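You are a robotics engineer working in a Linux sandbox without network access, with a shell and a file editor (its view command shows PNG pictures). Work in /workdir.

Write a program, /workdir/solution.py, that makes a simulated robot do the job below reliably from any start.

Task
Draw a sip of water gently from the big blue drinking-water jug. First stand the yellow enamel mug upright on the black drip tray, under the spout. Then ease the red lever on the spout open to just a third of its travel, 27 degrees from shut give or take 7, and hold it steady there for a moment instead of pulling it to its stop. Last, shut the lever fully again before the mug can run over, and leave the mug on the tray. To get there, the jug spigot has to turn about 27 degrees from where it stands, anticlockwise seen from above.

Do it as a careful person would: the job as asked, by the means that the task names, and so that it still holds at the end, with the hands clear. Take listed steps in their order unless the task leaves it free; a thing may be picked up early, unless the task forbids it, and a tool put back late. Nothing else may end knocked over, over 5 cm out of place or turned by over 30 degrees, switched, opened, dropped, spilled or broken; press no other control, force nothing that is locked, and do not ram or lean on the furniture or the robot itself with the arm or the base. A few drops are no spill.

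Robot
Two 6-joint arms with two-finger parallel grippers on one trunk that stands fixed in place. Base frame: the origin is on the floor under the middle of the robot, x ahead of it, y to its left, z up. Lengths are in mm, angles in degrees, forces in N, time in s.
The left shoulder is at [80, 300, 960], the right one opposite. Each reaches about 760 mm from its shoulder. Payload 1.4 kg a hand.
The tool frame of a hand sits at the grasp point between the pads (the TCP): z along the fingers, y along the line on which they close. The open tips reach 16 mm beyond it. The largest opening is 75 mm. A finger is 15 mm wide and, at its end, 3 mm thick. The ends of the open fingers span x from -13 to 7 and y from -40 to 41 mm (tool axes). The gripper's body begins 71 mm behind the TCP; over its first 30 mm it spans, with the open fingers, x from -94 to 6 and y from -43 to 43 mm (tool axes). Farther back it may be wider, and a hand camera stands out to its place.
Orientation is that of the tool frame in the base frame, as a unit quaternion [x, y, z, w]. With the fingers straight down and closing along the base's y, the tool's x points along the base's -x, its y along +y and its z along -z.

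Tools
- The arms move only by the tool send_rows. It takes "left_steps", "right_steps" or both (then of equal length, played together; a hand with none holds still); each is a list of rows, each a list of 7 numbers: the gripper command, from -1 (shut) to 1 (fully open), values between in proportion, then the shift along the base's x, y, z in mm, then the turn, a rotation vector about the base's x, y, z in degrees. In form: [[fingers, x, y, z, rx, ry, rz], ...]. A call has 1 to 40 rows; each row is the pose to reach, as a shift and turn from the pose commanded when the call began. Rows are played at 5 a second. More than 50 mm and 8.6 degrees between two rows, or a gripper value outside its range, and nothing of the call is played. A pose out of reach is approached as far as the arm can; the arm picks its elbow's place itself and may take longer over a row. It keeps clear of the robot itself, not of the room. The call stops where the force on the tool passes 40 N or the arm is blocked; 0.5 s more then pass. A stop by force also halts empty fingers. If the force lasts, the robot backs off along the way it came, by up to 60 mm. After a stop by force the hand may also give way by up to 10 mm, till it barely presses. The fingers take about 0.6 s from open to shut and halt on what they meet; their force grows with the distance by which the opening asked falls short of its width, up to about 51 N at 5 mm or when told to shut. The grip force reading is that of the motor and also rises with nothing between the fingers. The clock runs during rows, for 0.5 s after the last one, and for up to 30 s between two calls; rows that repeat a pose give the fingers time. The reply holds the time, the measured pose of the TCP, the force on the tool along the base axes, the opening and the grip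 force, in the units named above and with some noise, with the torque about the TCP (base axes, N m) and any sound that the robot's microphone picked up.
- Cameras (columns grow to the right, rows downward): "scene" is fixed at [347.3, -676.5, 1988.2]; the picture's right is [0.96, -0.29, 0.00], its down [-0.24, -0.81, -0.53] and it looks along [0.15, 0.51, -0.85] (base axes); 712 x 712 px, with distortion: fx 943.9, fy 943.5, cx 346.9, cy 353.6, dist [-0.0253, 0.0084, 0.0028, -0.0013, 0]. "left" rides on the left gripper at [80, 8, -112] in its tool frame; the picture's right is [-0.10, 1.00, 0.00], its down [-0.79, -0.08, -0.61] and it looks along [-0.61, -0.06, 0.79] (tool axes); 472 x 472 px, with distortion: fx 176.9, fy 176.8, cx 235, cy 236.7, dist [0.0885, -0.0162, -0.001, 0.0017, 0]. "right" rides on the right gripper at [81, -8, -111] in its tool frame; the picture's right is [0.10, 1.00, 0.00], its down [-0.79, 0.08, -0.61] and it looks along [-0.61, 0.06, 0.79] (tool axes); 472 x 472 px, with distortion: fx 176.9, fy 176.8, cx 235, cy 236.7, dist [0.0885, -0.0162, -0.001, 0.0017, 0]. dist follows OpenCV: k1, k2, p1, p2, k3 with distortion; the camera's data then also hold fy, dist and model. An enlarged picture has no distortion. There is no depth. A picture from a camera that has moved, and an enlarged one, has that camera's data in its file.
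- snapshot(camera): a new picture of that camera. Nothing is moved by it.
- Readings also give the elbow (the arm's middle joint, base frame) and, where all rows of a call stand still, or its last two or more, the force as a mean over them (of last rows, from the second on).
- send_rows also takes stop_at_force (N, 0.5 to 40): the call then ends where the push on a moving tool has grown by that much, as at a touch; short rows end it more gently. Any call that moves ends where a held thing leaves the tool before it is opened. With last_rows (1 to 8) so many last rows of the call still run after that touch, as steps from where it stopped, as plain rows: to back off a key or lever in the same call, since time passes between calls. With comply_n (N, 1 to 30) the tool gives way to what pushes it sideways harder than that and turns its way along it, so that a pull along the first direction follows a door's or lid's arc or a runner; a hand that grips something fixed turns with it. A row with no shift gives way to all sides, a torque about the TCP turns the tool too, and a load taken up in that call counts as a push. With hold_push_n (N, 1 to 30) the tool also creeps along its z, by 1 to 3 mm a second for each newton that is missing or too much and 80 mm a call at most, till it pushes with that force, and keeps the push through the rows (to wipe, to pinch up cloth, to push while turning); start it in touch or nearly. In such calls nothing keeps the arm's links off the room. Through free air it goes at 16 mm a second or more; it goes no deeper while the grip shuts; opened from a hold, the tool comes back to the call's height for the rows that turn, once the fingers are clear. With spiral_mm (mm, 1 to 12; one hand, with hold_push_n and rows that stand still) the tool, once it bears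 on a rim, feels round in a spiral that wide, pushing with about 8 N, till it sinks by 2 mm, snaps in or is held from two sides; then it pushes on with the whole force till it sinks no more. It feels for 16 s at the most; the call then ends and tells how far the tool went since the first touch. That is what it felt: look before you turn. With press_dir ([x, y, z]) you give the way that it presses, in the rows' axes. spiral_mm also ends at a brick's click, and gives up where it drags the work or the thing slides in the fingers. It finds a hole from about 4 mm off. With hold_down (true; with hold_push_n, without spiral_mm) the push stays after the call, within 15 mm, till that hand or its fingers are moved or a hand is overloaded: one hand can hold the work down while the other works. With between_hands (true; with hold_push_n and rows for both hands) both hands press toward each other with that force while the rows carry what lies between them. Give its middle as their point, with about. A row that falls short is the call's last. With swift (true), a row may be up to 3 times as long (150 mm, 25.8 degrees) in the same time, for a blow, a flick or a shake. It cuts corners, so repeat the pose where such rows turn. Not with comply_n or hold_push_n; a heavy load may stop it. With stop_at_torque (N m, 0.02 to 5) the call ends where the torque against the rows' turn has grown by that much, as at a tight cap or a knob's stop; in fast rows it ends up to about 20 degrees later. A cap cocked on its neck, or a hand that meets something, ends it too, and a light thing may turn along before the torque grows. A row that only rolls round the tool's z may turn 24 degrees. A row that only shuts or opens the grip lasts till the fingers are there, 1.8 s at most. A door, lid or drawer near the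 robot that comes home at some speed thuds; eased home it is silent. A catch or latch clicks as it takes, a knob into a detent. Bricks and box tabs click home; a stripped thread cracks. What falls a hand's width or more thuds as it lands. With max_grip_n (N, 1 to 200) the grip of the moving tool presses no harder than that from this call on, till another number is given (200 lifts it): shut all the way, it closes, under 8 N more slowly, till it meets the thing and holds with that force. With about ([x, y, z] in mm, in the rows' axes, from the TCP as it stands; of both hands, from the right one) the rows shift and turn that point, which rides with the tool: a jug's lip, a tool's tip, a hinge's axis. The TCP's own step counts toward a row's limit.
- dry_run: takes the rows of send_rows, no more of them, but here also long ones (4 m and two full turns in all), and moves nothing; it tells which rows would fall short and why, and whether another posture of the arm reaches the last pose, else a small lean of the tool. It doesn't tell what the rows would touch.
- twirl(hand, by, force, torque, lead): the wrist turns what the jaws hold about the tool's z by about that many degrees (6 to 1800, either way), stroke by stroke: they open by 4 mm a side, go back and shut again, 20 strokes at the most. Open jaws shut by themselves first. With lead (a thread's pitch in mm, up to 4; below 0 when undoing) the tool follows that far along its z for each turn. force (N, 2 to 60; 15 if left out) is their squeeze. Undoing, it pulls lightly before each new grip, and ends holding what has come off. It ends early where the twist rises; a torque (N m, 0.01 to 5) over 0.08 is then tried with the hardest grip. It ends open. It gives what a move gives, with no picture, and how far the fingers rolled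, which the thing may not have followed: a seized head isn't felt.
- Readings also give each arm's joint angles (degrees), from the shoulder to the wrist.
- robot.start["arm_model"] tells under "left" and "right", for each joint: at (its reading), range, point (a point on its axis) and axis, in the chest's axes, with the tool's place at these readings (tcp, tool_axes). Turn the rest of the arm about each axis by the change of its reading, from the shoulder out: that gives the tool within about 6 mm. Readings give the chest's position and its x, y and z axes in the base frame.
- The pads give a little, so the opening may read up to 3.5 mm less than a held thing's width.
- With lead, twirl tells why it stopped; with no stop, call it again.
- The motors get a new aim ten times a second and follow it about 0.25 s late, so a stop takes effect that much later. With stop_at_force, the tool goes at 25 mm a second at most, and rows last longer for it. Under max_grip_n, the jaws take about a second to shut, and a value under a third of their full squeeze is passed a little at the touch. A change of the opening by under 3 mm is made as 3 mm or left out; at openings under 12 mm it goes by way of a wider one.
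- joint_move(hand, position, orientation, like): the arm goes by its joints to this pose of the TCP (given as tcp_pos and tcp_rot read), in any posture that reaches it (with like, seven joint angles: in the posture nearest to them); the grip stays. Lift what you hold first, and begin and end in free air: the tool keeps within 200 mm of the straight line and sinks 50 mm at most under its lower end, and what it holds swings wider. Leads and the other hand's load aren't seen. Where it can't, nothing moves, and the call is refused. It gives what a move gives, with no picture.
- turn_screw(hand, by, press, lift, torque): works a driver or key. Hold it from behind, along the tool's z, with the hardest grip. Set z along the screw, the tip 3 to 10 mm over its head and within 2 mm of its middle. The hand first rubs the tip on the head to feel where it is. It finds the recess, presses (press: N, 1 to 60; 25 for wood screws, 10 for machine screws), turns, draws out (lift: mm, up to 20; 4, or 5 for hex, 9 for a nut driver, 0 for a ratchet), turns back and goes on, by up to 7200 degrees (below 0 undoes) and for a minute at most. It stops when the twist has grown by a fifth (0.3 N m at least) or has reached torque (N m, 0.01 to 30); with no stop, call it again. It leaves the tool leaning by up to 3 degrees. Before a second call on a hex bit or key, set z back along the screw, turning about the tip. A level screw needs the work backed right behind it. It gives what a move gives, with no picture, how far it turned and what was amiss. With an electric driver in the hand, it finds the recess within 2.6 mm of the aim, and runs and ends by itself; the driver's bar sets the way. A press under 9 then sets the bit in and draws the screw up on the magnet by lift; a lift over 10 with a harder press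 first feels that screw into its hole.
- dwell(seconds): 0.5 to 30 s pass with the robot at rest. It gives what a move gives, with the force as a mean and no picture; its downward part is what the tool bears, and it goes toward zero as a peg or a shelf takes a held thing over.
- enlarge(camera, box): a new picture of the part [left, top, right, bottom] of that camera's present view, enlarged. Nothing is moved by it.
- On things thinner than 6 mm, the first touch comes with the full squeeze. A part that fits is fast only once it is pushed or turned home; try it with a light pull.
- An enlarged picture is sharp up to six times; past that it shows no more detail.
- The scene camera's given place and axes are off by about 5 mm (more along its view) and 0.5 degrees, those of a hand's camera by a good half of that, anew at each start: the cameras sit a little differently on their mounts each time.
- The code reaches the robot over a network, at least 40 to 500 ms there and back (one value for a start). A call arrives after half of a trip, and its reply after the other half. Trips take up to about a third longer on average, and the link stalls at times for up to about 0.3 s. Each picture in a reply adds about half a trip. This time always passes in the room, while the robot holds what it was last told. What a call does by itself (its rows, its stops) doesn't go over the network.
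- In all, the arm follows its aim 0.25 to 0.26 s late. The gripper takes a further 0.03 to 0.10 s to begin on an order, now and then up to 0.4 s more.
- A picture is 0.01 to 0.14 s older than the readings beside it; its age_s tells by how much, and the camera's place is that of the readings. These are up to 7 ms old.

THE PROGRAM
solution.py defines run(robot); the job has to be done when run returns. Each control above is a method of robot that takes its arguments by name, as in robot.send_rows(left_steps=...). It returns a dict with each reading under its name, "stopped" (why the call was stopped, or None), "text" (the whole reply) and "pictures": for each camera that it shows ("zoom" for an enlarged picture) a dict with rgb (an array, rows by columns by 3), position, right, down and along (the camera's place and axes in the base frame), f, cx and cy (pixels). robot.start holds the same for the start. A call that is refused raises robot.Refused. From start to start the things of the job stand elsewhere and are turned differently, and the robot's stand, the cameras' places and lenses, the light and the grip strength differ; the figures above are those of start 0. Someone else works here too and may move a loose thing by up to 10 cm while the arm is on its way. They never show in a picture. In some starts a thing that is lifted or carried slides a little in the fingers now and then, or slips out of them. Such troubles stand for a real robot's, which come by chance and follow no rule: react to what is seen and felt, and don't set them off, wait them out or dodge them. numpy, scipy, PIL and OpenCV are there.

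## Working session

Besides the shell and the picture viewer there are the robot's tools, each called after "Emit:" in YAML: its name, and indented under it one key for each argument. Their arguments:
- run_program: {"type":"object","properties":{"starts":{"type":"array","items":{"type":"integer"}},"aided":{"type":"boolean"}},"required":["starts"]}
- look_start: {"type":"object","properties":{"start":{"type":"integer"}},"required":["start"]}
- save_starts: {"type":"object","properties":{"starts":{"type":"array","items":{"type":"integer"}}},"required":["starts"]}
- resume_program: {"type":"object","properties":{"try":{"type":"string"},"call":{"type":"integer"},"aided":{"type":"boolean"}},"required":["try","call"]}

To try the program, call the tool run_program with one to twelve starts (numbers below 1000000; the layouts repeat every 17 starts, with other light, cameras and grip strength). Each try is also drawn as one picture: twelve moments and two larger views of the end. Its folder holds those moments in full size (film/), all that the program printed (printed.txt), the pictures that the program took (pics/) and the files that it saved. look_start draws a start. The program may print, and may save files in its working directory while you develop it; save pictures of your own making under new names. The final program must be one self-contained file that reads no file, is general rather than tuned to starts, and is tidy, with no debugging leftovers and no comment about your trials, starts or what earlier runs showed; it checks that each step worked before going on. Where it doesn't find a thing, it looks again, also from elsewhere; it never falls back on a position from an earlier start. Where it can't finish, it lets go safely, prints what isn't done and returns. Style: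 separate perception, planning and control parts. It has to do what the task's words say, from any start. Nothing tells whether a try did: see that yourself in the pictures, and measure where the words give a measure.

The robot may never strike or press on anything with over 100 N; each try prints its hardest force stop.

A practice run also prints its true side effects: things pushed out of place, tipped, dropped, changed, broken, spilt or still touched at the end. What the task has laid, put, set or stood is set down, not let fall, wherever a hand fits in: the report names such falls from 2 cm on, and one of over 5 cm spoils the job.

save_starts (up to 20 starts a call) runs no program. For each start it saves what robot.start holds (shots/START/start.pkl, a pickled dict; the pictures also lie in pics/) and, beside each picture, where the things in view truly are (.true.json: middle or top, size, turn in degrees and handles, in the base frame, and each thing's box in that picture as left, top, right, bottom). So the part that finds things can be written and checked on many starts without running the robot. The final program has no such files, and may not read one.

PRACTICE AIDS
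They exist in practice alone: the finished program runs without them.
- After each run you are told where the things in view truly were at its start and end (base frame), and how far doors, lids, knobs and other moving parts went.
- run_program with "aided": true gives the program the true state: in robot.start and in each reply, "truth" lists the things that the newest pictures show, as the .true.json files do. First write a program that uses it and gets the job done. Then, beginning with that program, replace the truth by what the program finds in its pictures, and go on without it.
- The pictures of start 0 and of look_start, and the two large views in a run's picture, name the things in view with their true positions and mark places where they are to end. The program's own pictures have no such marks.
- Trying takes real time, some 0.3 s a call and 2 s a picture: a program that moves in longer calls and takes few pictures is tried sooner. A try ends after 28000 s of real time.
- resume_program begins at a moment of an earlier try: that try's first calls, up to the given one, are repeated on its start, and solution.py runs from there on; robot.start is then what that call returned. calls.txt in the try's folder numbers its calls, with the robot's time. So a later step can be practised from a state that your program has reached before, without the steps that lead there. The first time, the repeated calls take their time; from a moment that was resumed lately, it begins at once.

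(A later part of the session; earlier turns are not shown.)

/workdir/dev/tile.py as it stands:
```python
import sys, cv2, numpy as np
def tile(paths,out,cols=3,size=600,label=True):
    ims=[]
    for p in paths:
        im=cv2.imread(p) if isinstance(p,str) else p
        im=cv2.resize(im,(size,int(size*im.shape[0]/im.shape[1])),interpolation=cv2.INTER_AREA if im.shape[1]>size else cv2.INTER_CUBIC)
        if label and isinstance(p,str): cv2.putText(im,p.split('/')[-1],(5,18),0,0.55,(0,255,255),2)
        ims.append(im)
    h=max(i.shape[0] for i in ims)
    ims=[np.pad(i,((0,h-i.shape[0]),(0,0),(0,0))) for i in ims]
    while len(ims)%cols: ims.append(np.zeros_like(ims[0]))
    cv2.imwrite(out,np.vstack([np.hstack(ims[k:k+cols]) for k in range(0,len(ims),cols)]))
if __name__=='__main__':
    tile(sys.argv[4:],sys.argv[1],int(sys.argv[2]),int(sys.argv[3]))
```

View /workdir/dev/t.png

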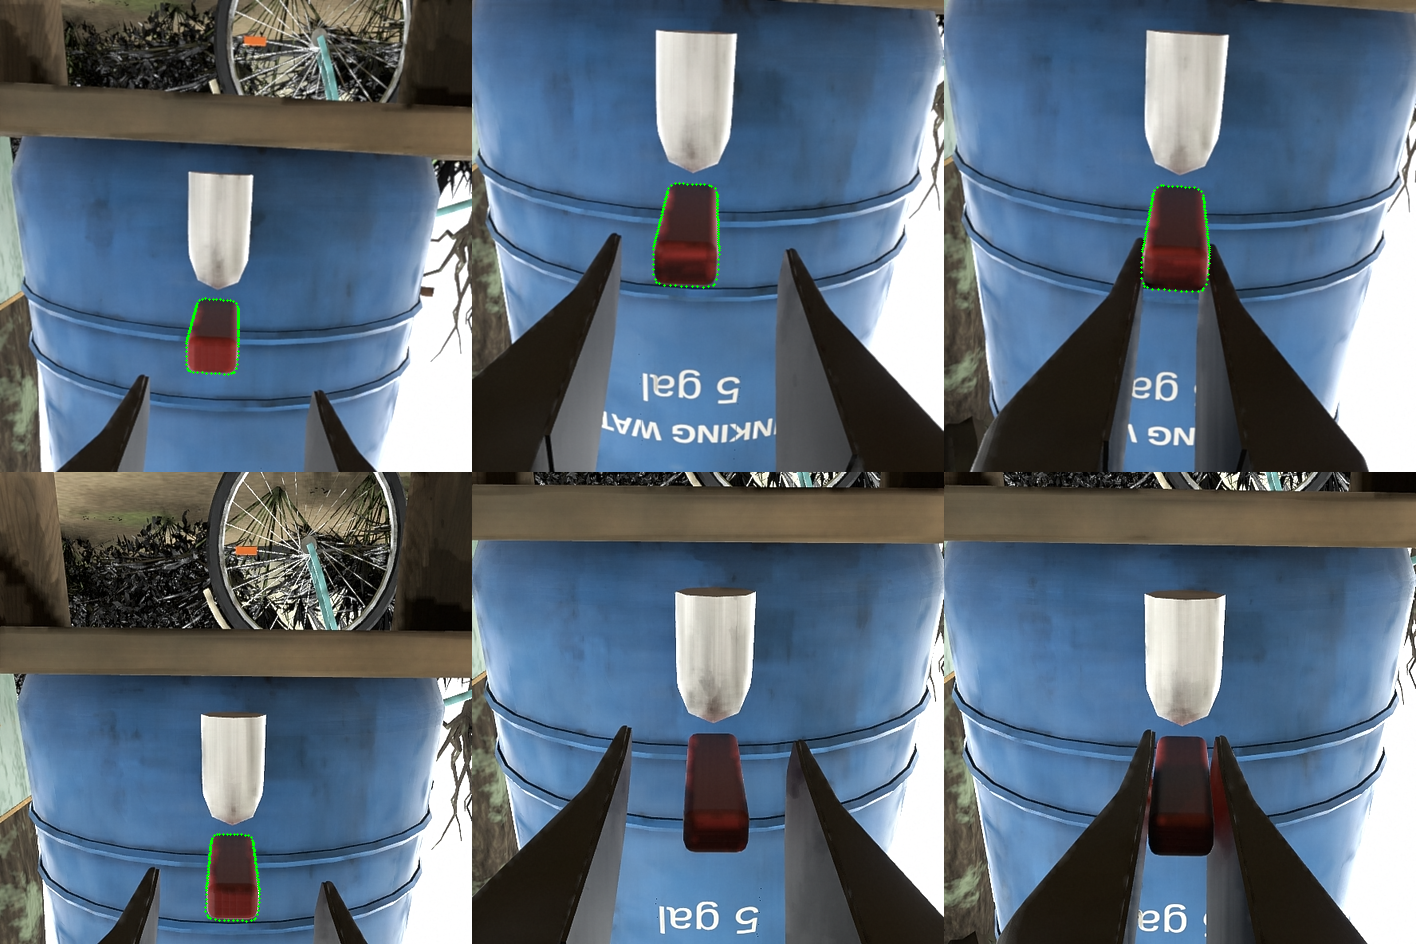

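```bash
cd /workdir && cat > dev/pic.py <<'EOF'
import glob
def pic(run,call):
    """path (no extension) of the picture taken at a logged call"""
    calls=[int(l[:3]) for l in open(f'runs/{run}/log.txt') if l[4:12] in ('snapshot','enlarge ')]
    files=[f for f in sorted(glob.glob(f'runs/{run}/pics/*.png')) if '/000_' not in f]
    return files[calls.index(call)][:-4]
EOF
python3 - <<'EOF'
import sys,glob; sys.path.insert(0,'dev')
from tile import tile
from pic import pic
import cv2
def g(s,n): return pic(f'007_start{s}',n)+'.png'
ims=[cv2.imread(g(*a))[0:340,66:406] for a in ((2,21),(4,19),(16,22),(16,39))]
ims+= [cv2.imread(sorted(glob.glob('runs/007_start16/pics/*right.png'))[1])[0:340,66:406], g(13,54)]
tile(ims,'dev/t.png',3,480); print('ok')
EOF
```

```text
ok
```

View /workdir/dev/t.png

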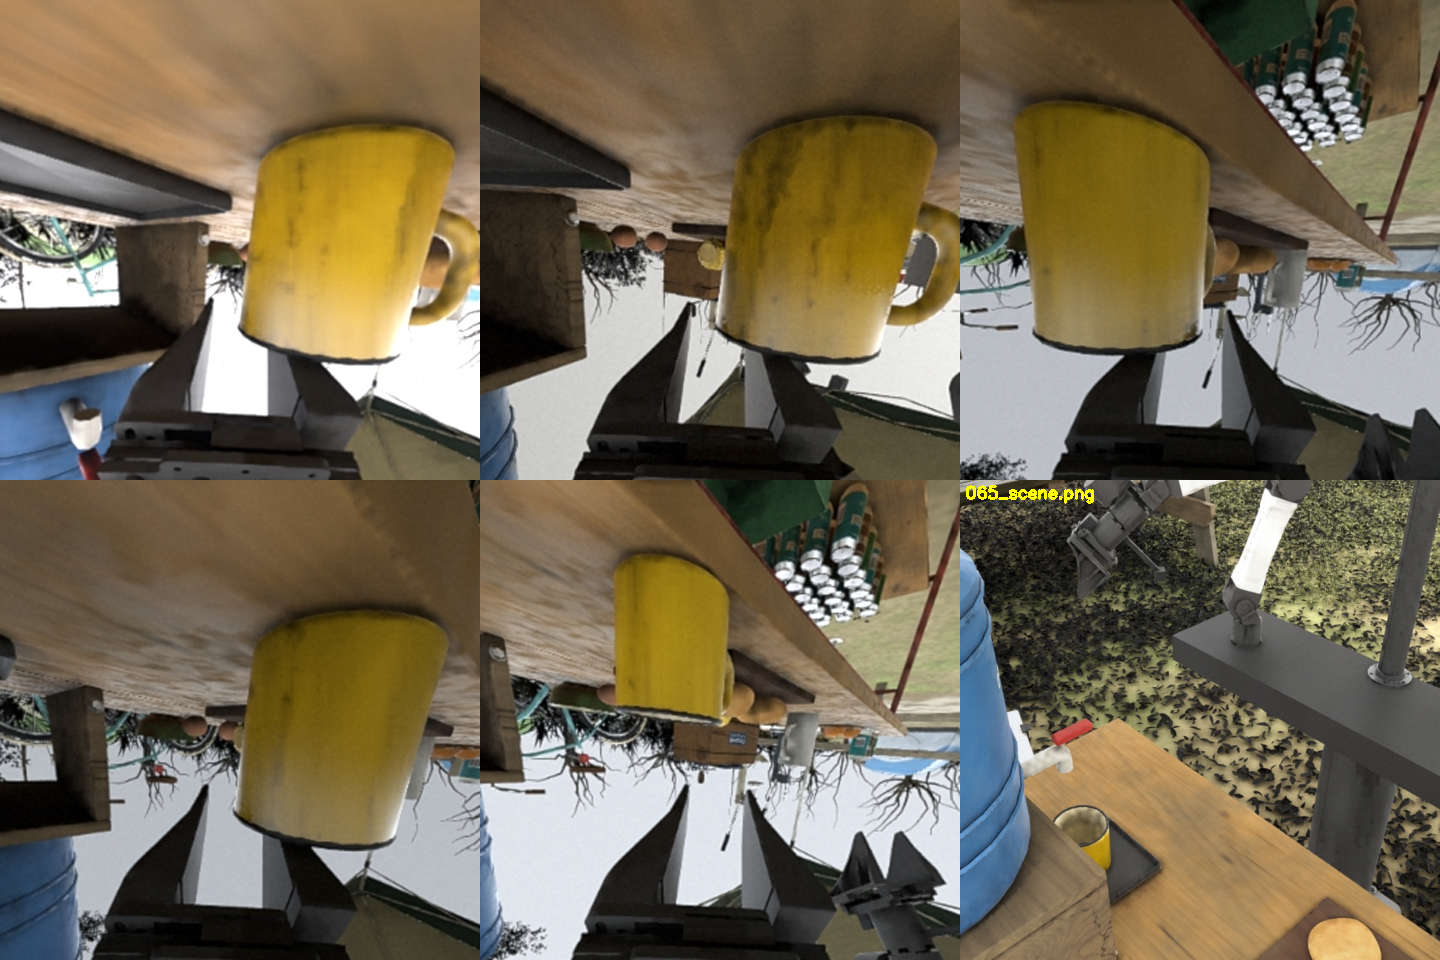

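```bash
cd /workdir; ls; ls src dev runs | head -100; wc -l src/*; cat build.sh
```

```text
build.sh
dev
pics
runs
shots
solution.py
src
start0
dev:
dims.py
fing.py
fing2.py
lib.py
logwrap.py
pic.py
plantest.py
proto1.py
ptest.py
sheet0.png
sheet1.png
sheet2.png
sum.py
t.png
tile.py
x.py

runs:
002_start1
003_start1
003_start10
006_start0
006_start3
007_start13
007_start16
007_start2
007_start4
007_start5
007_start9

src:
10_head.py
20_perception.py
30_planning.py
40_control.py
50_job.py
   97 src/10_head.py
  325 src/20_perception.py
  244 src/30_planning.py
   98 src/40_control.py
  336 src/50_job.py
 1100 total
#!/bin/bash
cd /workdir
python3 - "$@" <<'PY'
import glob,sys
s="\n\n\n".join(open(f).read().strip("\n") for f in sorted(glob.glob("src/*.py")))+"\n"
for extra in sys.argv[1:]: s+=open(f"dev/{extra}.py").read()
compile(s,"solution.py","exec"); open("solution.py","w").write(s); print(len(s.splitlines()),"lines")
PY
```

```bash
cd /workdir; cat src/10_head.py src/20_perception.py
```

```text
"""Draw a sip of water: stand the mug under the spout, ease the lever open, shut it again.

Lengths are in mm and angles in degrees, in the robot's base frame unless stated.
"""
from contextlib import suppress
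from dataclasses import dataclass

import cv2
import numpy as np
from scipy.spatial.transform import Rotation

# ----------------------------------------------------------------------------
# The things of the job
# ----------------------------------------------------------------------------
TABLE_Z = 800.0
MUG_RADIUS, MUG_HEIGHT, MUG_BEAD, MUG_FILLET = 40.0, 80.0, 3.5, 3.0
HANDLE_LINE = np.array([(48, 68), (58, 67), (68, 63), (73, 53), (73, 43), (72, 33),
                        (66, 25), (57, 21), (48, 20)], float)      # radius, height
TRAY_HALF, TRAY_RIM, TRAY_FLOOR = 85.0, 12.0, 4.0
LEVER_HEIGHT = 248.0                       # of its middle, over the table
LEVER_LOW, LEVER_HIGH = np.array([-50.0, -8.0, -6.0]), np.array([5.0, 8.0, 6.0])  # from the pivot
LEVER_MIDDLE = (LEVER_LOW + LEVER_HIGH) / 2
SPOUT_OFFSET = np.array([-10.0, 0.0, 0.0])                                        # from the pivot
SIP_ANGLE = 27.0

UP = np.array([0.0, 0.0, 1.0])


class Setback(Exception):
    """A step did not work; it may be tried again."""


def turn(vector):
    """Rotation matrix of a rotation vector."""
    return Rotation.from_rotvec(vector, degrees=True).as_matrix()


def turn_vector(matrix):
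    return Rotation.from_matrix(matrix).as_rotvec(degrees=True)


def heading(angle):
    """Level unit vector(s) at that angle from the x axis."""
    angle = np.radians(angle)
    return np.stack([np.cos(angle), np.sin(angle), np.zeros_like(angle)], axis=-1)


def bearing(vector):
    return np.degrees(np.arctan2(vector[..., 1], vector[..., 0]))


def wrap(angle):
    return (angle + 180.0) % 360.0 - 180.0


def level(vector):
    return vector * [1.0, 1.0, 0.0]


@dataclass
class Pose:
    p: np.ndarray
    R: np.ndarray

    @staticmethod
    def upright(position, yaw=0.0):
        return Pose(np.asarray(position, float), turn(UP * yaw))

    def place(self, local):
        return self.p + np.asarray(local) @ self.R.T

    def local(self, points):
        return (np.asarray(points) - self.p) @ self.R

    def __matmul__(self, inner):
        return Pose(self.place(inner.p), self.R @ inner.R)

    def inverse(self):
        return Pose(-self.p @ self.R, self.R.T)

    def shifted(self, shift):
        return Pose(self.p + shift, self.R)

    def swung(self, centre, angle):
        """This pose turned about the vertical through a point."""
        spin = turn(UP * angle)
        return Pose(centre + spin @ (self.p - centre), spin @ self.R)

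    @property
    def yaw(self):
        return float(bearing(self.R[:, 0]))

    @property
    def lean(self):
        return float(np.degrees(np.arccos(np.clip(self.R[2, 2], -1.0, 1.0))))


# ----------------------------------------------------------------------------
# Perception
# ----------------------------------------------------------------------------
class View:
    """A picture with its camera."""

    def __init__(self, picture):
        axes = np.array([picture["right"], picture["down"], picture["along"]], float).T
        self.pose = Pose(np.asarray(picture["position"], float), Rotation.from_matrix(axes).as_matrix())
        self.focal = np.array([picture["f"], picture.get("fy", picture["f"])], float)
        self.centre = np.array([picture["cx"], picture["cy"]], float)
        self.dist = np.asarray(picture.get("dist", np.zeros(5)), float)
        self.rgb = np.asarray(picture["rgb"], np.uint8)
        self.r, self.g, self.b = cv2.split(cv2.GaussianBlur(self.rgb.astype(np.float32), (0, 0), 0.7))

    def project(self, points):
        """Pixels of points; far outside the picture for those that the lens cannot see."""
        seen = self.pose.local(points)
        depth = np.maximum(seen[..., 2], 1e-3)
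        x, y = seen[..., 0] / depth, seen[..., 1] / depth
        r2 = x * x + y * y
        k1, k2, p1, p2, k3 = self.dist
        radial = 1 + r2 * (k1 + r2 * (k2 + r2 * k3))
        bent = np.stack([x * radial + 2 * p1 * x * y + p2 * (r2 + 2 * x * x),
                         y * radial + 2 * p2 * x * y + p1 * (r2 + 2 * y * y)], axis=-1)
        return np.where((r2 < 4.0)[..., None], bent * self.focal + self.centre, -1e4)

    def rays(self, pixels):
        matrix = np.eye(3)
        matrix[[0, 1], [0, 1]], matrix[:2, 2] = self.focal, self.centre
        flat = cv2.undistortPoints(np.asarray(pixels, float).reshape(-1, 1, 2), matrix, self.dist)[:, 0]
        rays = np.c_[flat, np.ones(len(flat))] @ self.pose.R.T
        return rays / np.linalg.norm(rays, axis=1, keepdims=True)

    def at_height(self, pixel, z):
        """Where the ray of a pixel meets a level plane, or None."""
        ray = self.rays(pixel)[0]
        reach = (z - self.pose.p[2]) / ray[2] if abs(ray[2]) > 1e-3 else -1.0
        return self.pose.p + reach * ray if reach > 0 else None

    def scale(self, point):
        """Pixels per mm at a point."""
        return self.focal[0] / max(self.pose.local(point)[2], 1.0)

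    def inside(self, pixels):
        return np.all((pixels >= 1) & (pixels <= np.array(self.r.shape[::-1]) - 2), axis=-1)

    def read(self, field, pixels):
        """Values of a map at pixels."""
        flat = pixels.reshape(-1, 2).astype(np.float32)
        grid = np.resize(flat, (len(flat) // 1024 + 1, 1024, 2))
        values = cv2.remap(field, grid, None, cv2.INTER_LINEAR, borderMode=cv2.BORDER_REPLICATE)
        return values.ravel()[:len(flat)].reshape(pixels.shape[:-1])

    def share(self, field, points):
        """Mean of a map over points (last but one axis); what lies outside counts as 0."""
        pixels = self.project(points)
        return (self.read(field, pixels) * self.inside(pixels)).mean(axis=-1)

    def yellow(self):
        strength = ramp((self.g - self.b) / (self.g + self.b + 12), 0.38, 0.56)
        return strength * ramp(self.g / (self.r + 1), 0.58, 0.68) * ramp(self.r / (self.g + 1), 0.9, 1.0)

    def red(self):
        return ramp((self.r - np.maximum(self.g, self.b)) / (self.r + 15), 0.3, 0.45) \
            * ramp((self.b + 12) / (self.g + 12), 0.6, 0.75)

    def blue(self):
        return ramp((self.b - self.r) / (self.b + 15), 0.15, 0.35)

    def not_blue(self):
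        return np.minimum(self.r - self.b, 10.0)

    def black(self):
        return ramp((self.b + 8) / (self.r + 8), 0.66, 0.8) * ramp(-self.g, -130, -100)


def ramp(values, low, high):
    return np.clip((values - low) / (high - low), 0.0, 1.0).astype(np.float32)


@dataclass
class Sighting:
    pose: Pose
    support: float          # share of the outline that lies on an edge of the picture


def best_of(sightings, least_support):
    return max((seen for seen in sightings if seen and seen.support > least_support),
               key=lambda seen: seen.support, default=None)


def trace(corners, closed=True, spacing=2.0):
    """Points along a polyline, and the direction of travel at each."""
    corners = np.asarray(corners, float)
    if closed:
        corners = np.vstack([corners, corners[:1]])
    legs = np.diff(corners, axis=0)
    ends = np.r_[0.0, np.cumsum(np.linalg.norm(legs, axis=1))]
    marks = np.arange(spacing / 2, ends[-1], spacing)
    leg = np.searchsorted(ends, marks, side="right") - 1
    along = legs[leg] / np.diff(ends)[leg, None]
    return corners[leg] + along * (marks - ends[leg])[:, None], along


def box_outline(low, high, rounding):
    """Outline function of a box with rounded edges."""
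    signs = np.array([(x, y, z) for x in (-1, 1) for y in (-1, 1) for z in (-1, 1)], float)
    core = (low + high) / 2 + signs * ((high - low) / 2 - rounding)
    bulges = np.array([(1, 0, 0), (0, 1, 0), (0, 0, 1), (1, 1, 0), (1, 0, 1), (0, 1, 1), (1, 1, 1)], float)
    bulges *= rounding / np.linalg.norm(bulges, axis=1, keepdims=True)
    vertices = (core[:, None] + signs[:, None] * bulges).reshape(-1, 3)

    def outline(eye):
        ahead = (low + high) / 2 - eye
        axes = Rotation.align_vectors([ahead], [UP])[0].as_matrix()
        seen = (vertices - eye) @ axes
        hull = cv2.convexHull((1e3 * seen[:, :2] / seen[:, 2:]).astype(np.float32), returnPoints=False)
        return trace(vertices[hull[:, 0]], spacing=float(np.max(high - low)) / 40)
    return outline


def mug_outline(eye):
    """Border of the yellow wall that faces the eye."""
    half = np.degrees(np.arccos(min(MUG_RADIUS / np.linalg.norm(eye[:2]), 0.9)))
    out = heading(bearing(eye) + np.linspace(-half, half, 25))
    dip = np.arctan2(out @ eye - MUG_RADIUS, max(eye[2] - MUG_FILLET, 1.0))[:, None]
    foot = (MUG_RADIUS - MUG_FILLET * (1 - np.cos(dip))) * out + MUG_FILLET * (1 - np.sin(dip)) * UP
    return trace(np.vstack([foot[::-1], MUG_RADIUS * out + UP * (MUG_HEIGHT - MUG_BEAD)]), spacing=3.0)


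FINGER_EDGE = np.array([(-24, 0, -12), (-17, 0, -1), (-7, 0, 12.5), (0, 0, 15.5), (7, 0, 16), (7, 2.3, 16),
                        (8.6, 3.8, 0), (10.2, 6, -16), (12, 10, -34)], float)


def fingers_outline(opening):
    """Outline function of both fingers' ends, in the tool frame."""
    edge = FINGER_EDGE + [0.0, opening / 2, 0.0]
    points, along = trace(edge, closed=False, spacing=1.0)
    mirror = np.array([1.0, -1.0, 1.0])
    both = np.vstack([points, points * mirror]), np.vstack([along, -along * mirror])
    return lambda eye: both


lever_outline = box_outline(LEVER_LOW, LEVER_HIGH, 2.5)
tray_outline = box_outline(np.array([-TRAY_HALF, -TRAY_HALF, 0.0]),
                           np.array([TRAY_HALF, TRAY_HALF, TRAY_RIM]), 2.0)


def find_edges(view, field, pixels, normals, reach):
    """Offset along each normal to the steepest fall of the map, and how steep that is."""
    offsets = np.arange(-np.ceil(reach) - 2, np.ceil(reach) + 2.1, 0.5)
    profile = view.read(field, pixels[:, None] + normals[:, None] * offsets[:, None])
    fall, offsets = profile[:, :-6] - profile[:, 6:], offsets[3:-3]
    best = np.argmax(fall * np.exp(-0.5 * (offsets / reach) ** 2), axis=1).clip(1, len(offsets) - 2)
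    before, peak, after = (fall[np.arange(len(fall)), best + k] for k in (-1, 0, 1))
    refine = np.clip((after - before) / np.maximum(2 * (2 * peak - before - after), 1e-6), -1, 1)
    return offsets[best] + 0.5 * refine, peak * view.inside(pixels)


def fit_outline(view, field, outline, guess, spread, reach, contrast):
    """Move a body till its outline lies where the map falls off.

    outline(eye) gives points and directions that run clockwise round the body as seen from the
    eye, in the body's frame. spread tells how far the guess may be off: shifts along x, y, z,
    then turns about them. reach is the first search distance in mm.
    """
    spread = np.asarray(spread, float)

    def posed(change):
        return Pose(guess.p + change[:3] * spread[:3], turn(change[3:] * spread[3:]) @ guess.R)

    change, support = np.zeros(6), 0.0
    scale = view.scale(guess.p)
    slack = max(0.7, 0.5 * scale)
    for search in np.geomspace(max(reach * scale, 3 * slack), 3 * slack, 7):
        pose = posed(change)
        points, along = outline(pose.local(view.pose.p))
        pixels = view.project(pose.place(points))
        travel = view.project(pose.place(points + 0.1 * along)) - pixels
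        length = np.linalg.norm(travel, axis=1)
        normals = travel[:, ::-1] * [1, -1] / np.maximum(length, 1e-9)[:, None]
        offsets, steepness = find_edges(view, field, pixels, normals, search)
        size = length * view.inside(pixels)
        if size.sum() < 1e-6:
            return Sighting(guess, 0.0)
        weight = ramp(steepness, contrast / 2, contrast * 1.5) * size / size.mean()

        def misses(trial):
            return np.sum((view.project(posed(trial).place(points)) - pixels) * normals, axis=1) - offsets

        slopes = np.stack([(misses(change + 0.01 * unit) + offsets) / 0.01 for unit in np.eye(6)], axis=1)
        step = np.zeros(6)
        for width in np.geomspace(search, max(search / 4, slack), 5):
            trust = weight / (1 + ((slopes @ step - offsets) / width) ** 2) ** 2 / (4 * width ** 2)
            step = np.linalg.solve(slopes.T @ (slopes * trust[:, None]) + np.eye(6),
                                   slopes.T @ (trust * offsets) - change)
        change = change + step
        agree = (np.abs(misses(change)) < 2 * slack) & (steepness > contrast)
        support = float(np.sum(size * agree) / max(length.sum(), 1e-9))
    return Sighting(posed(change), support)


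def grid_around(centre, radius, step, heights=(0.0,)):
    marks = np.arange(-radius, radius + 1e-6, step)
    return centre + np.stack(np.meshgrid(marks, marks, heights), axis=-1).reshape(-1, 3)


def best_apart(places, scores, count, gap):
    """The best-scoring places that lie at least a gap apart."""
    scores, chosen = scores.copy(), []
    while len(chosen) < count and scores.max() > 0.15:
        chosen.append(places[scores.argmax()])
        scores[np.linalg.norm(places - chosen[-1], axis=1) < gap] = -1.0
    return chosen


def mug_likeness(view, yellow, feet):
    """For each foot point: yellow where an upright mug's wall would be, less yellow round it."""
    facing = bearing(view.pose.p - feet)[:, None]

    def share(marks):
        radius, angle, height = np.array(marks, float).T
        return view.share(yellow, feet[:, None] + radius[:, None] * heading(facing + angle) + height[:, None] * UP)

    wall = [(MUG_RADIUS, a, h) for a in (-55, -28, 0, 28, 55) for h in (9, 28, 47, 66)]
    beside = [(MUG_RADIUS + 11, a, h) for a in (-82, 82) for h in (10, 35, 60)]
    beyond = [(MUG_RADIUS, a, h) for a in (-40, 0, 40) for h in (-11, MUG_HEIGHT + 8)]
    return share(wall) - share(beside + beyond)


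def fit_mug(view, guess, spread, reach):
    """The mug's pose near a guess, or None; its origin is the middle of its foot."""
    seen = fit_outline(view, view.g - view.b, mug_outline, guess, spread, reach, contrast=14.0)
    pose = seen.pose
    front = MUG_RADIUS * heading(bearing(pose.local(view.pose.p)) + np.linspace(-55, 55, 15))
    wall = pose.place(np.vstack([front + UP * h for h in (10, 25, 40, 55)]))
    bead = view.read(view.r, view.project(pose.place(front + UP * (MUG_HEIGHT - MUG_BEAD / 2))))
    dark_bead = np.median(bead) < 0.72 * np.median(view.read(view.r, view.project(wall)))
    return seen if seen.support > 0.45 and dark_bead and view.share(view.yellow(), wall) > 0.45 else None


def find_mug(view, feet, spread):
    """The mug at the best of many trial places, or None."""
    likeness = mug_likeness(view, view.yellow(), feet)
    found = [fit_mug(view, Pose.upright(foot), spread, 12.0) for foot in best_apart(feet, likeness, 4, 40.0)]
    return best_of(found, 0.45)


HANDLE_YAWS = np.arange(-180.0, 180.0, 4.0)


def handle_evidence(view, mug):
    """For each of HANDLE_YAWS, how well a handle that points there matches the picture."""
    points = mug.p + HANDLE_LINE[:, :1] * heading(HANDLE_YAWS[:, None]) + HANDLE_LINE[:, 1:] * mug.R[:, 2]
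    pixels = view.project(points)
    sight = view.pose.p - points
    sight /= np.linalg.norm(sight, axis=-1, keepdims=True)
    line = mug.local(points[..., None, :] + sight[..., None, :] * np.arange(0.0, 160.0, 4.0)[:, None])
    hidden = np.any((np.linalg.norm(line[..., :2], axis=-1) < MUG_RADIUS + 1) & (line[..., 2] < MUG_HEIGHT), axis=-1)
    wall = np.zeros(view.r.shape, np.float32)
    border = view.project(mug.place(mug_outline(mug.local(view.pose.p))[0]))
    cv2.fillPoly(wall, [np.round(border).astype(np.int32)], 1.0)
    telling = ~hidden & view.inside(pixels) & (view.read(wall, pixels) < 0.1)
    return np.sum(telling * (view.read(view.yellow(), pixels) - 0.3), axis=1)


def red_blobs(view):
    """Middle pixel and area of each patch of red."""
    _, _, stats, middles = cv2.connectedComponentsWithStats((view.red() > 0.5).astype(np.uint8))
    return [(middle, area) for middle, area in zip(middles[1:], stats[1:, cv2.CC_STAT_AREA]) if area >= 25]


def find_lever(view):
    """The lever in a view from above, or None: a red bar of its size with the blue jug behind it.

    The origin of its pose is the pivot, and it points along -x.
    """
    core = np.array([(x, y, 0.0) for x in np.linspace(LEVER_LOW[0] + 5, -5, 9) for y in (-4, 0, 4)])
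    jug = np.array([(x, y, z) for x in (85, 110) for y in (-40, 0, 40) for z in (-20, 20)], float)
    red, blue, found = view.red(), view.blue(), []
    for pixel, area in red_blobs(view):
        middle = view.at_height(pixel, TABLE_Z + LEVER_HEIGHT)
        if middle is None or not 250 < area / view.scale(middle) ** 2 < 2000 or np.linalg.norm(middle[:2]) > 1100:
            continue
        for yaw in np.arange(-60.0, 61.0, 20.0):
            guess = Pose.upright(middle - heading(yaw) * LEVER_MIDDLE[0], yaw)
            seen = fit_outline(view, view.r - view.g, lever_outline, guess, (8, 8, 0, 0, 0, 15), 8.0, 10.0)
            if view.share(red, seen.pose.place(core)) > 0.5 and view.share(blue, seen.pose.place(jug)) > 0.25:
                found.append(seen)
    return best_of(found, 0.5)


def find_lever_ahead(view, expected, radius):
    """The lever near a pose in a hand's view from below, or None; it shows dark against the jug."""
    marks = np.arange(-radius, radius + 1e-6, 3.0)
    places = expected.place([(0.0, y, z) for y in marks for z in marks])
    border = lever_outline(expected.local(view.pose.p))[0] - LEVER_MIDDLE
    blue = view.blue()
    inner, outer = (view.share(blue, places[:, None] + (LEVER_MIDDLE + size * border) @ expected.R.T)
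                    for size in (0.6, 1.4))
    found = [fit_outline(view, view.not_blue(), lever_outline, Pose(place, expected.R), (10, 10, 10, 4, 4, 6), 6.0, 10.0)
             for place in best_apart(places, outer - inner, 3, 12.0)]
    return best_of(found, 0.5)


def find_fingers(view, tool, opening):
    """How far, in the tool's axes, the fingers show from where they should against the jug, or None."""
    seen = fit_outline(view, view.not_blue(), fingers_outline(opening), tool, (4, 4, 4, 0, 0, 0), 9.0, 10.0)
    return tool.local(seen.pose.p) if seen.support > 0.5 else None


def find_tray(view, expected):
    """The tray within a hand's length of an upright pose, or None."""
    black = view.black()
    square = np.array([(x, y, 0.0) for x in (-1, -0.5, 0, 0.5, 1) for y in (-1, -0.5, 0, 0.5, 1)
                       if max(abs(x), abs(y)) == 1]) @ expected.R.T
    places = grid_around(expected.p, 120.0, 8.0)
    inner, outer = (view.share(black, places[:, None] + square * (TRAY_HALF + d) + UP * 6) for d in (-10, 12))
    nearness = 1e-3 * np.linalg.norm(places - expected.p, axis=1)
    found = [fit_outline(view, black, tray_outline, Pose(place, expected.R), (15, 15, 0, 0, 0, 8), 16.0, 0.3)
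             for place in best_apart(places, inner - outer - nearness, 3, 25.0)]
    return best_of(found, 0.3)
```

```bash
cd /workdir; cat src/30_planning.py src/40_control.py
```

```text
# ----------------------------------------------------------------------------
# Planning
# ----------------------------------------------------------------------------
RIM_TILTS = (68.0, 58.0)                   # of the fingers, from straight down
RIM_GRIP = np.array([4.0, MUG_RADIUS - 2.0, MUG_HEIGHT - 2.0])      # TCP from the mug's foot: ahead, aside, up
RIM_APPROACH = ((85.0, 62.0), (24.0, 26.0))                         # back and up from the grip
HANDLE_GAP = 60.0                          # least angle round the mug between grip and handle
CARRY_HEIGHT = TRAY_RIM + 9.0              # of the mug's lowest point, over the table
LAST_HEIGHT = 8.0                          # the same at the goal, over what it is to stand on
GATE = 50.0                                # the mug goes this last stretch straight along the fingers
LEVER_TILT = 80.0
LEVER_GRIP = 38.0                          # TCP from the pivot
LEVER_APPROACH = (75.0, 36.0)
TRANSIT_HEIGHT = MUG_HEIGHT + 5.0
AZIMUTHS = np.arange(-80.0, 81.0, 5.0)

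HAND_BALLS = np.array([(x, side * y, z, radius) for side in (-1, 1) for x, y, z, radius in (
    (-3, 16, 2, 12), (-16, 16, -26, 22), (-30, 14, -50, 26), (-74, 12, -48, 17), (-70, 20, -86, 25),
    (-18, 20, -86, 25), (-43, 0, -130, 34), (-43, 0, -175, 34), (-43, 0, -215, 34),
    (38, 0, -130, 22), (84, 0, -116, 20))], float)
WRIST_BALL = np.array([-112.0, 0.0, -167.0]), 42.0
FOREARM_RADIUS = 35.0
ROBOT_BEAM = np.array([-90.0, -410.0, 0.0]), np.array([170.0, 410.0, 875.0])
SITE_BOXES = np.array([                    # from the table under the spout; x runs toward the jug
    [(-40, -8, 242), (15, 8, 254)],        # lever
    [(0, -13, 215), (90, 13, 241)],        # pipe
    [(70, -170, 0), (390, 170, 188)],      # stand
    [(-290, 305, 0), (400, 900, 65)],      # whatever lies on the table to either side
    [(-290, -900, 0), (400, -305, 65)]], float)
SITE_POSTS = ((0.0, 12.0, 198.0, 235.0),   # spout: x, radius, lower and upper end
              (225.0, 148.0, 188.0, 700.0))  # jug


def tool_axes(azimuth, tilt):
    """Orientation of a hand that points along an azimuth, raised by a tilt from straight down."""
    return turn(UP * azimuth) @ turn([0.0, -tilt, 0.0]) @ np.diag([-1.0, 1.0, -1.0])


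def azimuth_of(tool):
    return float(wrap(bearing(tool.R[:, 1]) - 90.0))


def backed(tool, back, up=0.0):
    return tool.shifted(up * UP - back * heading(azimuth_of(tool)))


def lever_grip(lever):
    """Pose of a hand that holds the lever from its free end."""
    return Pose(lever.place([-LEVER_GRIP, 0.0, 0.0]), tool_axes(lever.yaw, LEVER_TILT))


def lever_of(site):
    return Pose(site.place(UP * LEVER_HEIGHT - SPOUT_OFFSET), site.R)


def site_of(lever, yaw):
    """The frame of the work: on the table under the spout, with x toward the jug."""
    return Pose.upright(lever.p + turn(UP * yaw) @ SPOUT_OFFSET - UP * LEVER_HEIGHT, yaw)


def eased(count):
    """Fractions of a move that starts and ends softly; the largest step is 1.5 / count."""
    part = np.arange(1, count + 1) / count
    return part * part * (3.0 - 2.0 * part)


def straight_line(start, end, step, step_angle):
    shift, spin = end.p - start.p, turn_vector(end.R @ start.R.T)
    count = int(np.ceil(1.5 * max(np.linalg.norm(shift) / step, np.linalg.norm(spin) / step_angle, 0.1)))
    return [Pose(start.p + part * shift, turn(part * spin) @ start.R) for part in eased(count)]


def box_distance(points, low, high):
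    beyond = np.maximum(low - points, points - high)
    return np.linalg.norm(np.maximum(beyond, 0.0), axis=-1) + np.minimum(beyond.max(axis=-1), 0.0)


class Arm:
    """Kinematics of one arm, for many postures at once."""

    def __init__(self, start, name):
        model, chest = start["arm_model"][name], np.asarray(start["chest position"], float)
        self.moving = [index for index, axis in enumerate(model["axis"]) if np.any(axis)]
        self.rest, self.range, points, axes = (np.array(model[key], float)[self.moving]
                                               for key in ("at", "range", "point", "axis"))
        self.points, self.axes = points + chest, axes / np.linalg.norm(axes, axis=1, keepdims=True)
        self.tool = Pose(model["tcp"] + chest, Rotation.from_matrix(np.transpose(model["tool_axes"])).as_matrix())
        self.shoulder = self.points[1]

    def links(self, joints):
        """Turn and shift of each link from its rest."""
        spin, shift, links = np.eye(3)[None], 0.0, []
        for angles, rest, point, axis in zip(joints.T, self.rest, self.points, self.axes):
            own = turn(np.outer(angles - rest, axis))
            shift = shift + (spin @ (point - own @ point)[..., None])[..., 0]
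            spin = spin @ own
            links.append((spin, shift))
        return links

    def tools(self, joints):
        spin, shift = self.links(joints)[-1]
        return [Pose(p, R) for p, R in zip(spin @ self.tool.p + shift, spin @ self.tool.R)]

    def solve(self, poses):
        """Joint angles for tool poses, and whether they reach them."""
        goal_p, goal_R = np.array([pose.p for pose in poses]), np.array([pose.R for pose in poses])
        joints, lever_arm = np.tile(self.rest, (len(poses), 1)), 200.0
        for _ in range(30):
            links = self.links(joints)
            tcp = links[-1][0] @ self.tool.p + links[-1][1]
            twist = turn_vector(goal_R @ (links[-1][0] @ self.tool.R).transpose(0, 2, 1))
            miss = np.c_[goal_p - tcp, lever_arm * np.radians(twist)]
            rates = np.stack([np.c_[np.cross(spin @ axis, tcp - spin @ point - shift), lever_arm * spin @ axis]
                              for (spin, shift), point, axis in zip(links, self.points, self.axes)], axis=1)
            step = np.linalg.solve(rates @ rates.transpose(0, 2, 1) + 100.0 * np.eye(6), rates @ miss[..., None])
            step = np.degrees(step[..., 0])
            step /= np.maximum(np.abs(step).max(axis=1, keepdims=True) / 25.0, 1.0)
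            joints = np.clip(joints + step, *self.range.T)
        return joints, np.linalg.norm(miss, axis=1) < 1.0

    def margin(self, joints):
        return np.minimum(joints - self.range[:, 0], self.range[:, 1] - joints).min(axis=-1)

    def balls(self, joints):
        """Centres and radii of balls that stand for the hand, the wrist and the forearm."""
        links = self.links(joints)
        forearm = np.linspace(self.points[2], self.points[3], 5)
        parts = ((5, self.tool.place(HAND_BALLS[:, :3]), HAND_BALLS[:, 3]),
                 (3, self.tool.place([WRIST_BALL[0]]), [WRIST_BALL[1]]),
                 (2, forearm, [FOREARM_RADIUS] * len(forearm)))
        centres = [points @ links[link][0].transpose(0, 2, 1) + links[link][1][:, None] for link, points, _ in parts]
        return np.concatenate(centres, axis=1), np.concatenate([radii for _, _, radii in parts])

    def aside(self, angle, reach=320.0, height=1020.0, tilt=50.0):
        """A pose near the shoulder, turned outward by an angle."""
        azimuth = angle * np.sign(self.shoulder[1])
        return Pose(level(self.shoulder) + reach * heading(azimuth) + UP * height, tool_axes(azimuth, tilt))


@dataclass
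class Transfer:
    """How a hand takes the mug by its rim and where it stands it."""
    cost: float
    side: int               # 1 at the mug's left, -1 at its right
    tilt: float
    pick_azimuth: float
    place_azimuth: float

    def grip(self, mug, azimuth):
        ahead, aside, up = RIM_GRIP
        outward = self.side * aside * heading(azimuth + 90.0) + ahead * heading(azimuth)
        return Pose(mug.place(UP * up + mug.R.T @ outward), tool_axes(azimuth, self.tilt))

    def stations(self, start, goal, table):
        """Places of the mug's lowest level on its way, each with the hand's azimuth."""
        start, over = (level(place) + UP * (table + CARRY_HEIGHT) for place in (start, goal))
        gate = over - min(GATE, np.linalg.norm(over - start)) * heading(self.place_azimuth)
        swing = self.place_azimuth - self.pick_azimuth
        count = int(np.ceil(max(np.linalg.norm(gate - start) / 50.0, abs(swing) / 15.0, 1.0)))
        way = [(start + part * (gate - start), self.pick_azimuth + part * swing) for part in np.linspace(0, 1, count + 1)]
        return way + [((gate + over) / 2, self.place_azimuth), (goal + UP * LAST_HEIGHT, self.place_azimuth)]


class Planner:
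    """Chooses grips and routes for one arm, given the site as that arm has it."""

    def __init__(self, arm, site=None):
        self.arm, self.site = arm, site
        self.table = site.p[2] if site else TABLE_Z

    def clearance(self, joints, height):
        """Least gap between the arm and the room, with the table taken as so much higher."""
        centres, radii = self.arm.balls(joints)
        gaps = [centres[..., 2] - self.table - height, box_distance(centres, *ROBOT_BEAM)]
        if self.site is not None:
            local = self.site.local(centres)
            gaps += [box_distance(local, low, high) for low, high in SITE_BOXES]
            for x, radius, low, high in SITE_POSTS:
                section = np.stack([np.hypot(local[..., 0] - x, local[..., 1]), local[..., 2]], axis=-1)
                gaps.append(box_distance(section, np.array([-radius, low]), np.array([radius, high])))
        return (np.min(gaps, axis=0) - radii).min(axis=-1)

    def strain(self, poses):
        """How awkward each pose is; infinite where the arm cannot take it."""
        joints, reached = self.arm.solve(poses)
        margin, gap = self.arm.margin(joints), self.clearance(joints, 0.0)
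        cost = 0.02 * np.maximum(30.0 - margin, 0.0) ** 2 + 0.03 * np.maximum(22.0 - gap, 0.0) ** 2
        cost += 0.001 * (joints[:, 4] - self.arm.rest[4]) ** 2
        return np.where(reached & (margin > 8.0) & (gap > 2.0), cost, np.inf)

    def lever_strain(self, angles):
        """How awkward it is to come up to the lever and to hold it at these angles."""
        lever = lever_of(self.site)
        grip = lever_grip(lever)
        poses = [backed(grip, back) for back in LEVER_APPROACH] + [grip.swung(lever.p, angle) for angle in angles]
        joints, reached = self.arm.solve(poses)
        margin = self.arm.margin(joints).min()
        return -margin if reached.all() and margin > 5.0 else np.inf

    def rim_strain(self, transfer, foot):
        """Strain of a grip on a standing mug and of the way to it, for each of AZIMUTHS."""
        grips = [transfer.grip(Pose.upright(foot), azimuth) for azimuth in AZIMUTHS]
        steps = ((0.0, 0.0), (0.0, LAST_HEIGHT), RIM_APPROACH[0])
        strain = self.strain([backed(grip, *step) for grip in grips for step in steps])
        return strain.reshape(len(grips), -1).max(axis=1)

    def transfer(self, foot, handle_yaw, goal):
        """The easiest way to move the mug to a goal, or None."""
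        options = []
        for side in (1, -1):
            for rank, tilt in enumerate(RIM_TILTS):
                way = Transfer(0.0, side, tilt, 0.0, 0.0)
                handle_gap = np.abs(wrap(AZIMUTHS + 90.0 * side - handle_yaw))
                picks = self.rim_strain(way, foot) + 0.002 * np.maximum(90.0 - handle_gap, 0.0) ** 2
                picks[handle_gap < HANDLE_GAP + 5.0] = np.inf
                costs = picks[:, None] + self.rim_strain(way, goal) + 0.0005 * (AZIMUTHS[:, None] - AZIMUTHS) ** 2
                pick, place = np.unravel_index(costs.argmin(), costs.shape)
                way = Transfer(costs.min() + 4.0 * rank, side, tilt, AZIMUTHS[pick], AZIMUTHS[place])
                carried = [way.grip(Pose.upright(station), azimuth)
                           for station, azimuth in way.stations(foot, goal, self.table)]
                if np.isfinite(way.cost) and np.isfinite(self.strain(carried)).all():
                    options.append(way)
        return min(options, key=lambda way: way.cost, default=None)

    def route(self, joints, goal):
        """Tool poses that lead from these joint angles to a goal, above the things on the table."""
        (end,), (reached,) = self.arm.solve([goal])
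        if not reached:
            raise Setback("a pose is out of reach")
        parts = np.linspace(0.0, 1.0, 41)[:, None, None]
        bends = np.random.default_rng(0).normal(size=(300, 6)) * np.linspace(0.0, 25.0, 300)[:, None]
        paths = joints + parts * (end - joints) + 4.0 * parts * (1.0 - parts) * bends
        gaps = self.clearance(paths.reshape(-1, 6), TRANSIT_HEIGHT).reshape(paths.shape[:2])
        margins = self.arm.margin(paths)
        costs = np.sum(np.maximum(45.0 - gaps, 0.0) ** 2 + 4.0 * np.maximum(15.0 - margins, 0.0) ** 2, axis=0) / 41
        best = np.argmin(costs + 0.3 * np.linalg.norm(bends, axis=1))
        if gaps[:, best].min() < min(gaps[0, best], gaps[-1, best], 10.0) - 5.0:
            raise Setback("there is no clear way for the arm")
        tools = self.arm.tools(paths[:, best])
        rows = np.cumsum([0.0] + [max(np.linalg.norm(after.p - before.p) / 36.0,
                                      np.linalg.norm(turn_vector(after.R @ before.R.T)) / 7.0, 1e-3)
                                  for before, after in zip(tools, tools[1:])])
        marks = np.interp(eased(int(np.ceil(1.5 * rows[-1]))) * rows[-1], rows, parts.ravel())[:, None]
        return self.arm.tools(joints + marks * (end - joints) + 4.0 * marks * (1.0 - marks) * bends[best])
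# ----------------------------------------------------------------------------
# Control
# ----------------------------------------------------------------------------
BRISK, GENTLE = (30.0, 6.0), (12.0, 3.5)    # most mm and degrees a row
MAX_OPENING, MAX_ROWS, MAX_SKEW = 75.0, 40, 12.0


class Hand:
    """Moves one hand by its readings and takes its pictures."""

    def __init__(self, robot, name):
        self.robot, self.name, self.arm = robot, name, Arm(robot.start, name)
        self.opening = MAX_OPENING
        self.site = None                    # as this hand's readings and camera have it
        self.skew = np.eye(3)               # true tool axes in those that are read
        self.lens_error = np.zeros(3)       # true less given place of the camera, in tool axes
        self.note(robot.start)
        self.mount = self.read.inverse() @ View(robot.start["pictures"][name]).pose

    def note(self, reply):
        self.read = Pose(np.array(reply[self.name + "_tcp_pos"], float),
                         Rotation.from_quat(reply[self.name + "_tcp_rot"]).as_matrix())
        self.joints = np.array(reply[self.name + "_joint angles"], float)[self.arm.moving]
        self.width = reply[self.name + "_width"]
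        if reply["stopped"]:
            raise Setback(f"the {self.name} hand was stopped: {reply['stopped']}")

    @property
    def pose(self):
        return Pose(self.read.p, self.read.R @ self.skew)

    def miss(self, goal):
        """How far the hand is from a pose; a degree counts as a mm."""
        return max(np.linalg.norm(goal.p - self.pose.p), np.linalg.norm(turn_vector(goal.R @ self.pose.R.T)))

    def follow(self, start, poses, **options):
        """Shift and turn the hand as these poses do from start; what it trails by is kept."""
        fingers = 2.0 * self.opening / MAX_OPENING - 1.0
        for first in range(0, len(poses), MAX_ROWS):
            batch = poses[first:first + MAX_ROWS]
            rows = [np.r_[fingers, pose.p - start.p, turn_vector(pose.R @ start.R.T)].tolist() for pose in batch]
            self.note(self.robot.send_rows(**{self.name + "_steps": rows}, **options))
            start = batch[-1]

    def move(self, goal, pace=GENTLE, tolerance=2.5, tries=4):
        """Go straight to a pose and make up for what the soft joints fall short."""
        for _ in range(tries):
            if self.miss(goal) < tolerance:
                return
            self.follow(self.pose, straight_line(self.pose, goal, *pace))
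        if self.miss(goal) > tolerance + 15.0:
            raise Setback(f"the {self.name} hand does not get to its place")

    def travel(self, goal, site, opening=MAX_OPENING, tolerance=5.0):
        """Go to a pose through free air."""
        self.opening = opening
        if self.miss(goal) > tolerance:
            route = Planner(self.arm, self.site or site).route(self.joints, Pose(goal.p, goal.R @ self.skew.T))
            self.follow(self.arm.tools(self.joints[None])[0], route)
        self.move(goal, BRISK, tolerance, tries=2)

    def grip(self, opening, **options):
        self.opening = opening
        self.follow(self.pose, [self.pose] * 3, **options)

    def hold_still(self, seconds):
        self.note(self.robot.dwell(seconds=seconds))

    def view(self, towards=None):
        """A new picture; enlarged three times round a point if one is given."""
        if towards is None:
            view = View(self.robot.snapshot(camera=self.name)["pictures"][self.name])
        else:
            wide = View(self.robot.start["pictures"][self.name])
            wide.pose = self.pose @ self.mount
            size = np.array(wide.r.shape[::-1])
            corner = np.clip(wide.project(towards) - size / 6, 0, size - size // 3).astype(int)
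            box = np.r_[corner, corner + size // 3].tolist()
            view = View(self.robot.enlarge(camera=self.name, box=box)["pictures"]["zoom"])
        self.read = view.pose @ self.mount.inverse()
        view.pose = self.pose @ self.mount.shifted(self.lens_error)
        return view

    def calibrate_camera(self):
        """With the jug ahead: find the camera's true place from where the fingers show."""
        view = self.view(self.pose.place([0.0, 0.0, -5.0]))
        shift = find_fingers(view, self.pose, self.width)
        if shift is not None:
            self.lens_error = self.lens_error - shift

    def calibrate_skew(self, thing):
        """Mend the hand's lean by a thing that is known to stand upright; gives its mended pose."""
        in_hand = self.pose.inverse() @ thing
        mend = turn(0.7 * np.degrees(np.cross(thing.R[:, 2], UP)))
        skew = turn_vector(self.read.R.T @ mend @ self.pose.R)
        self.skew = turn(skew / max(np.linalg.norm(skew) / MAX_SKEW, 1.0))
        return self.pose @ in_hand
```

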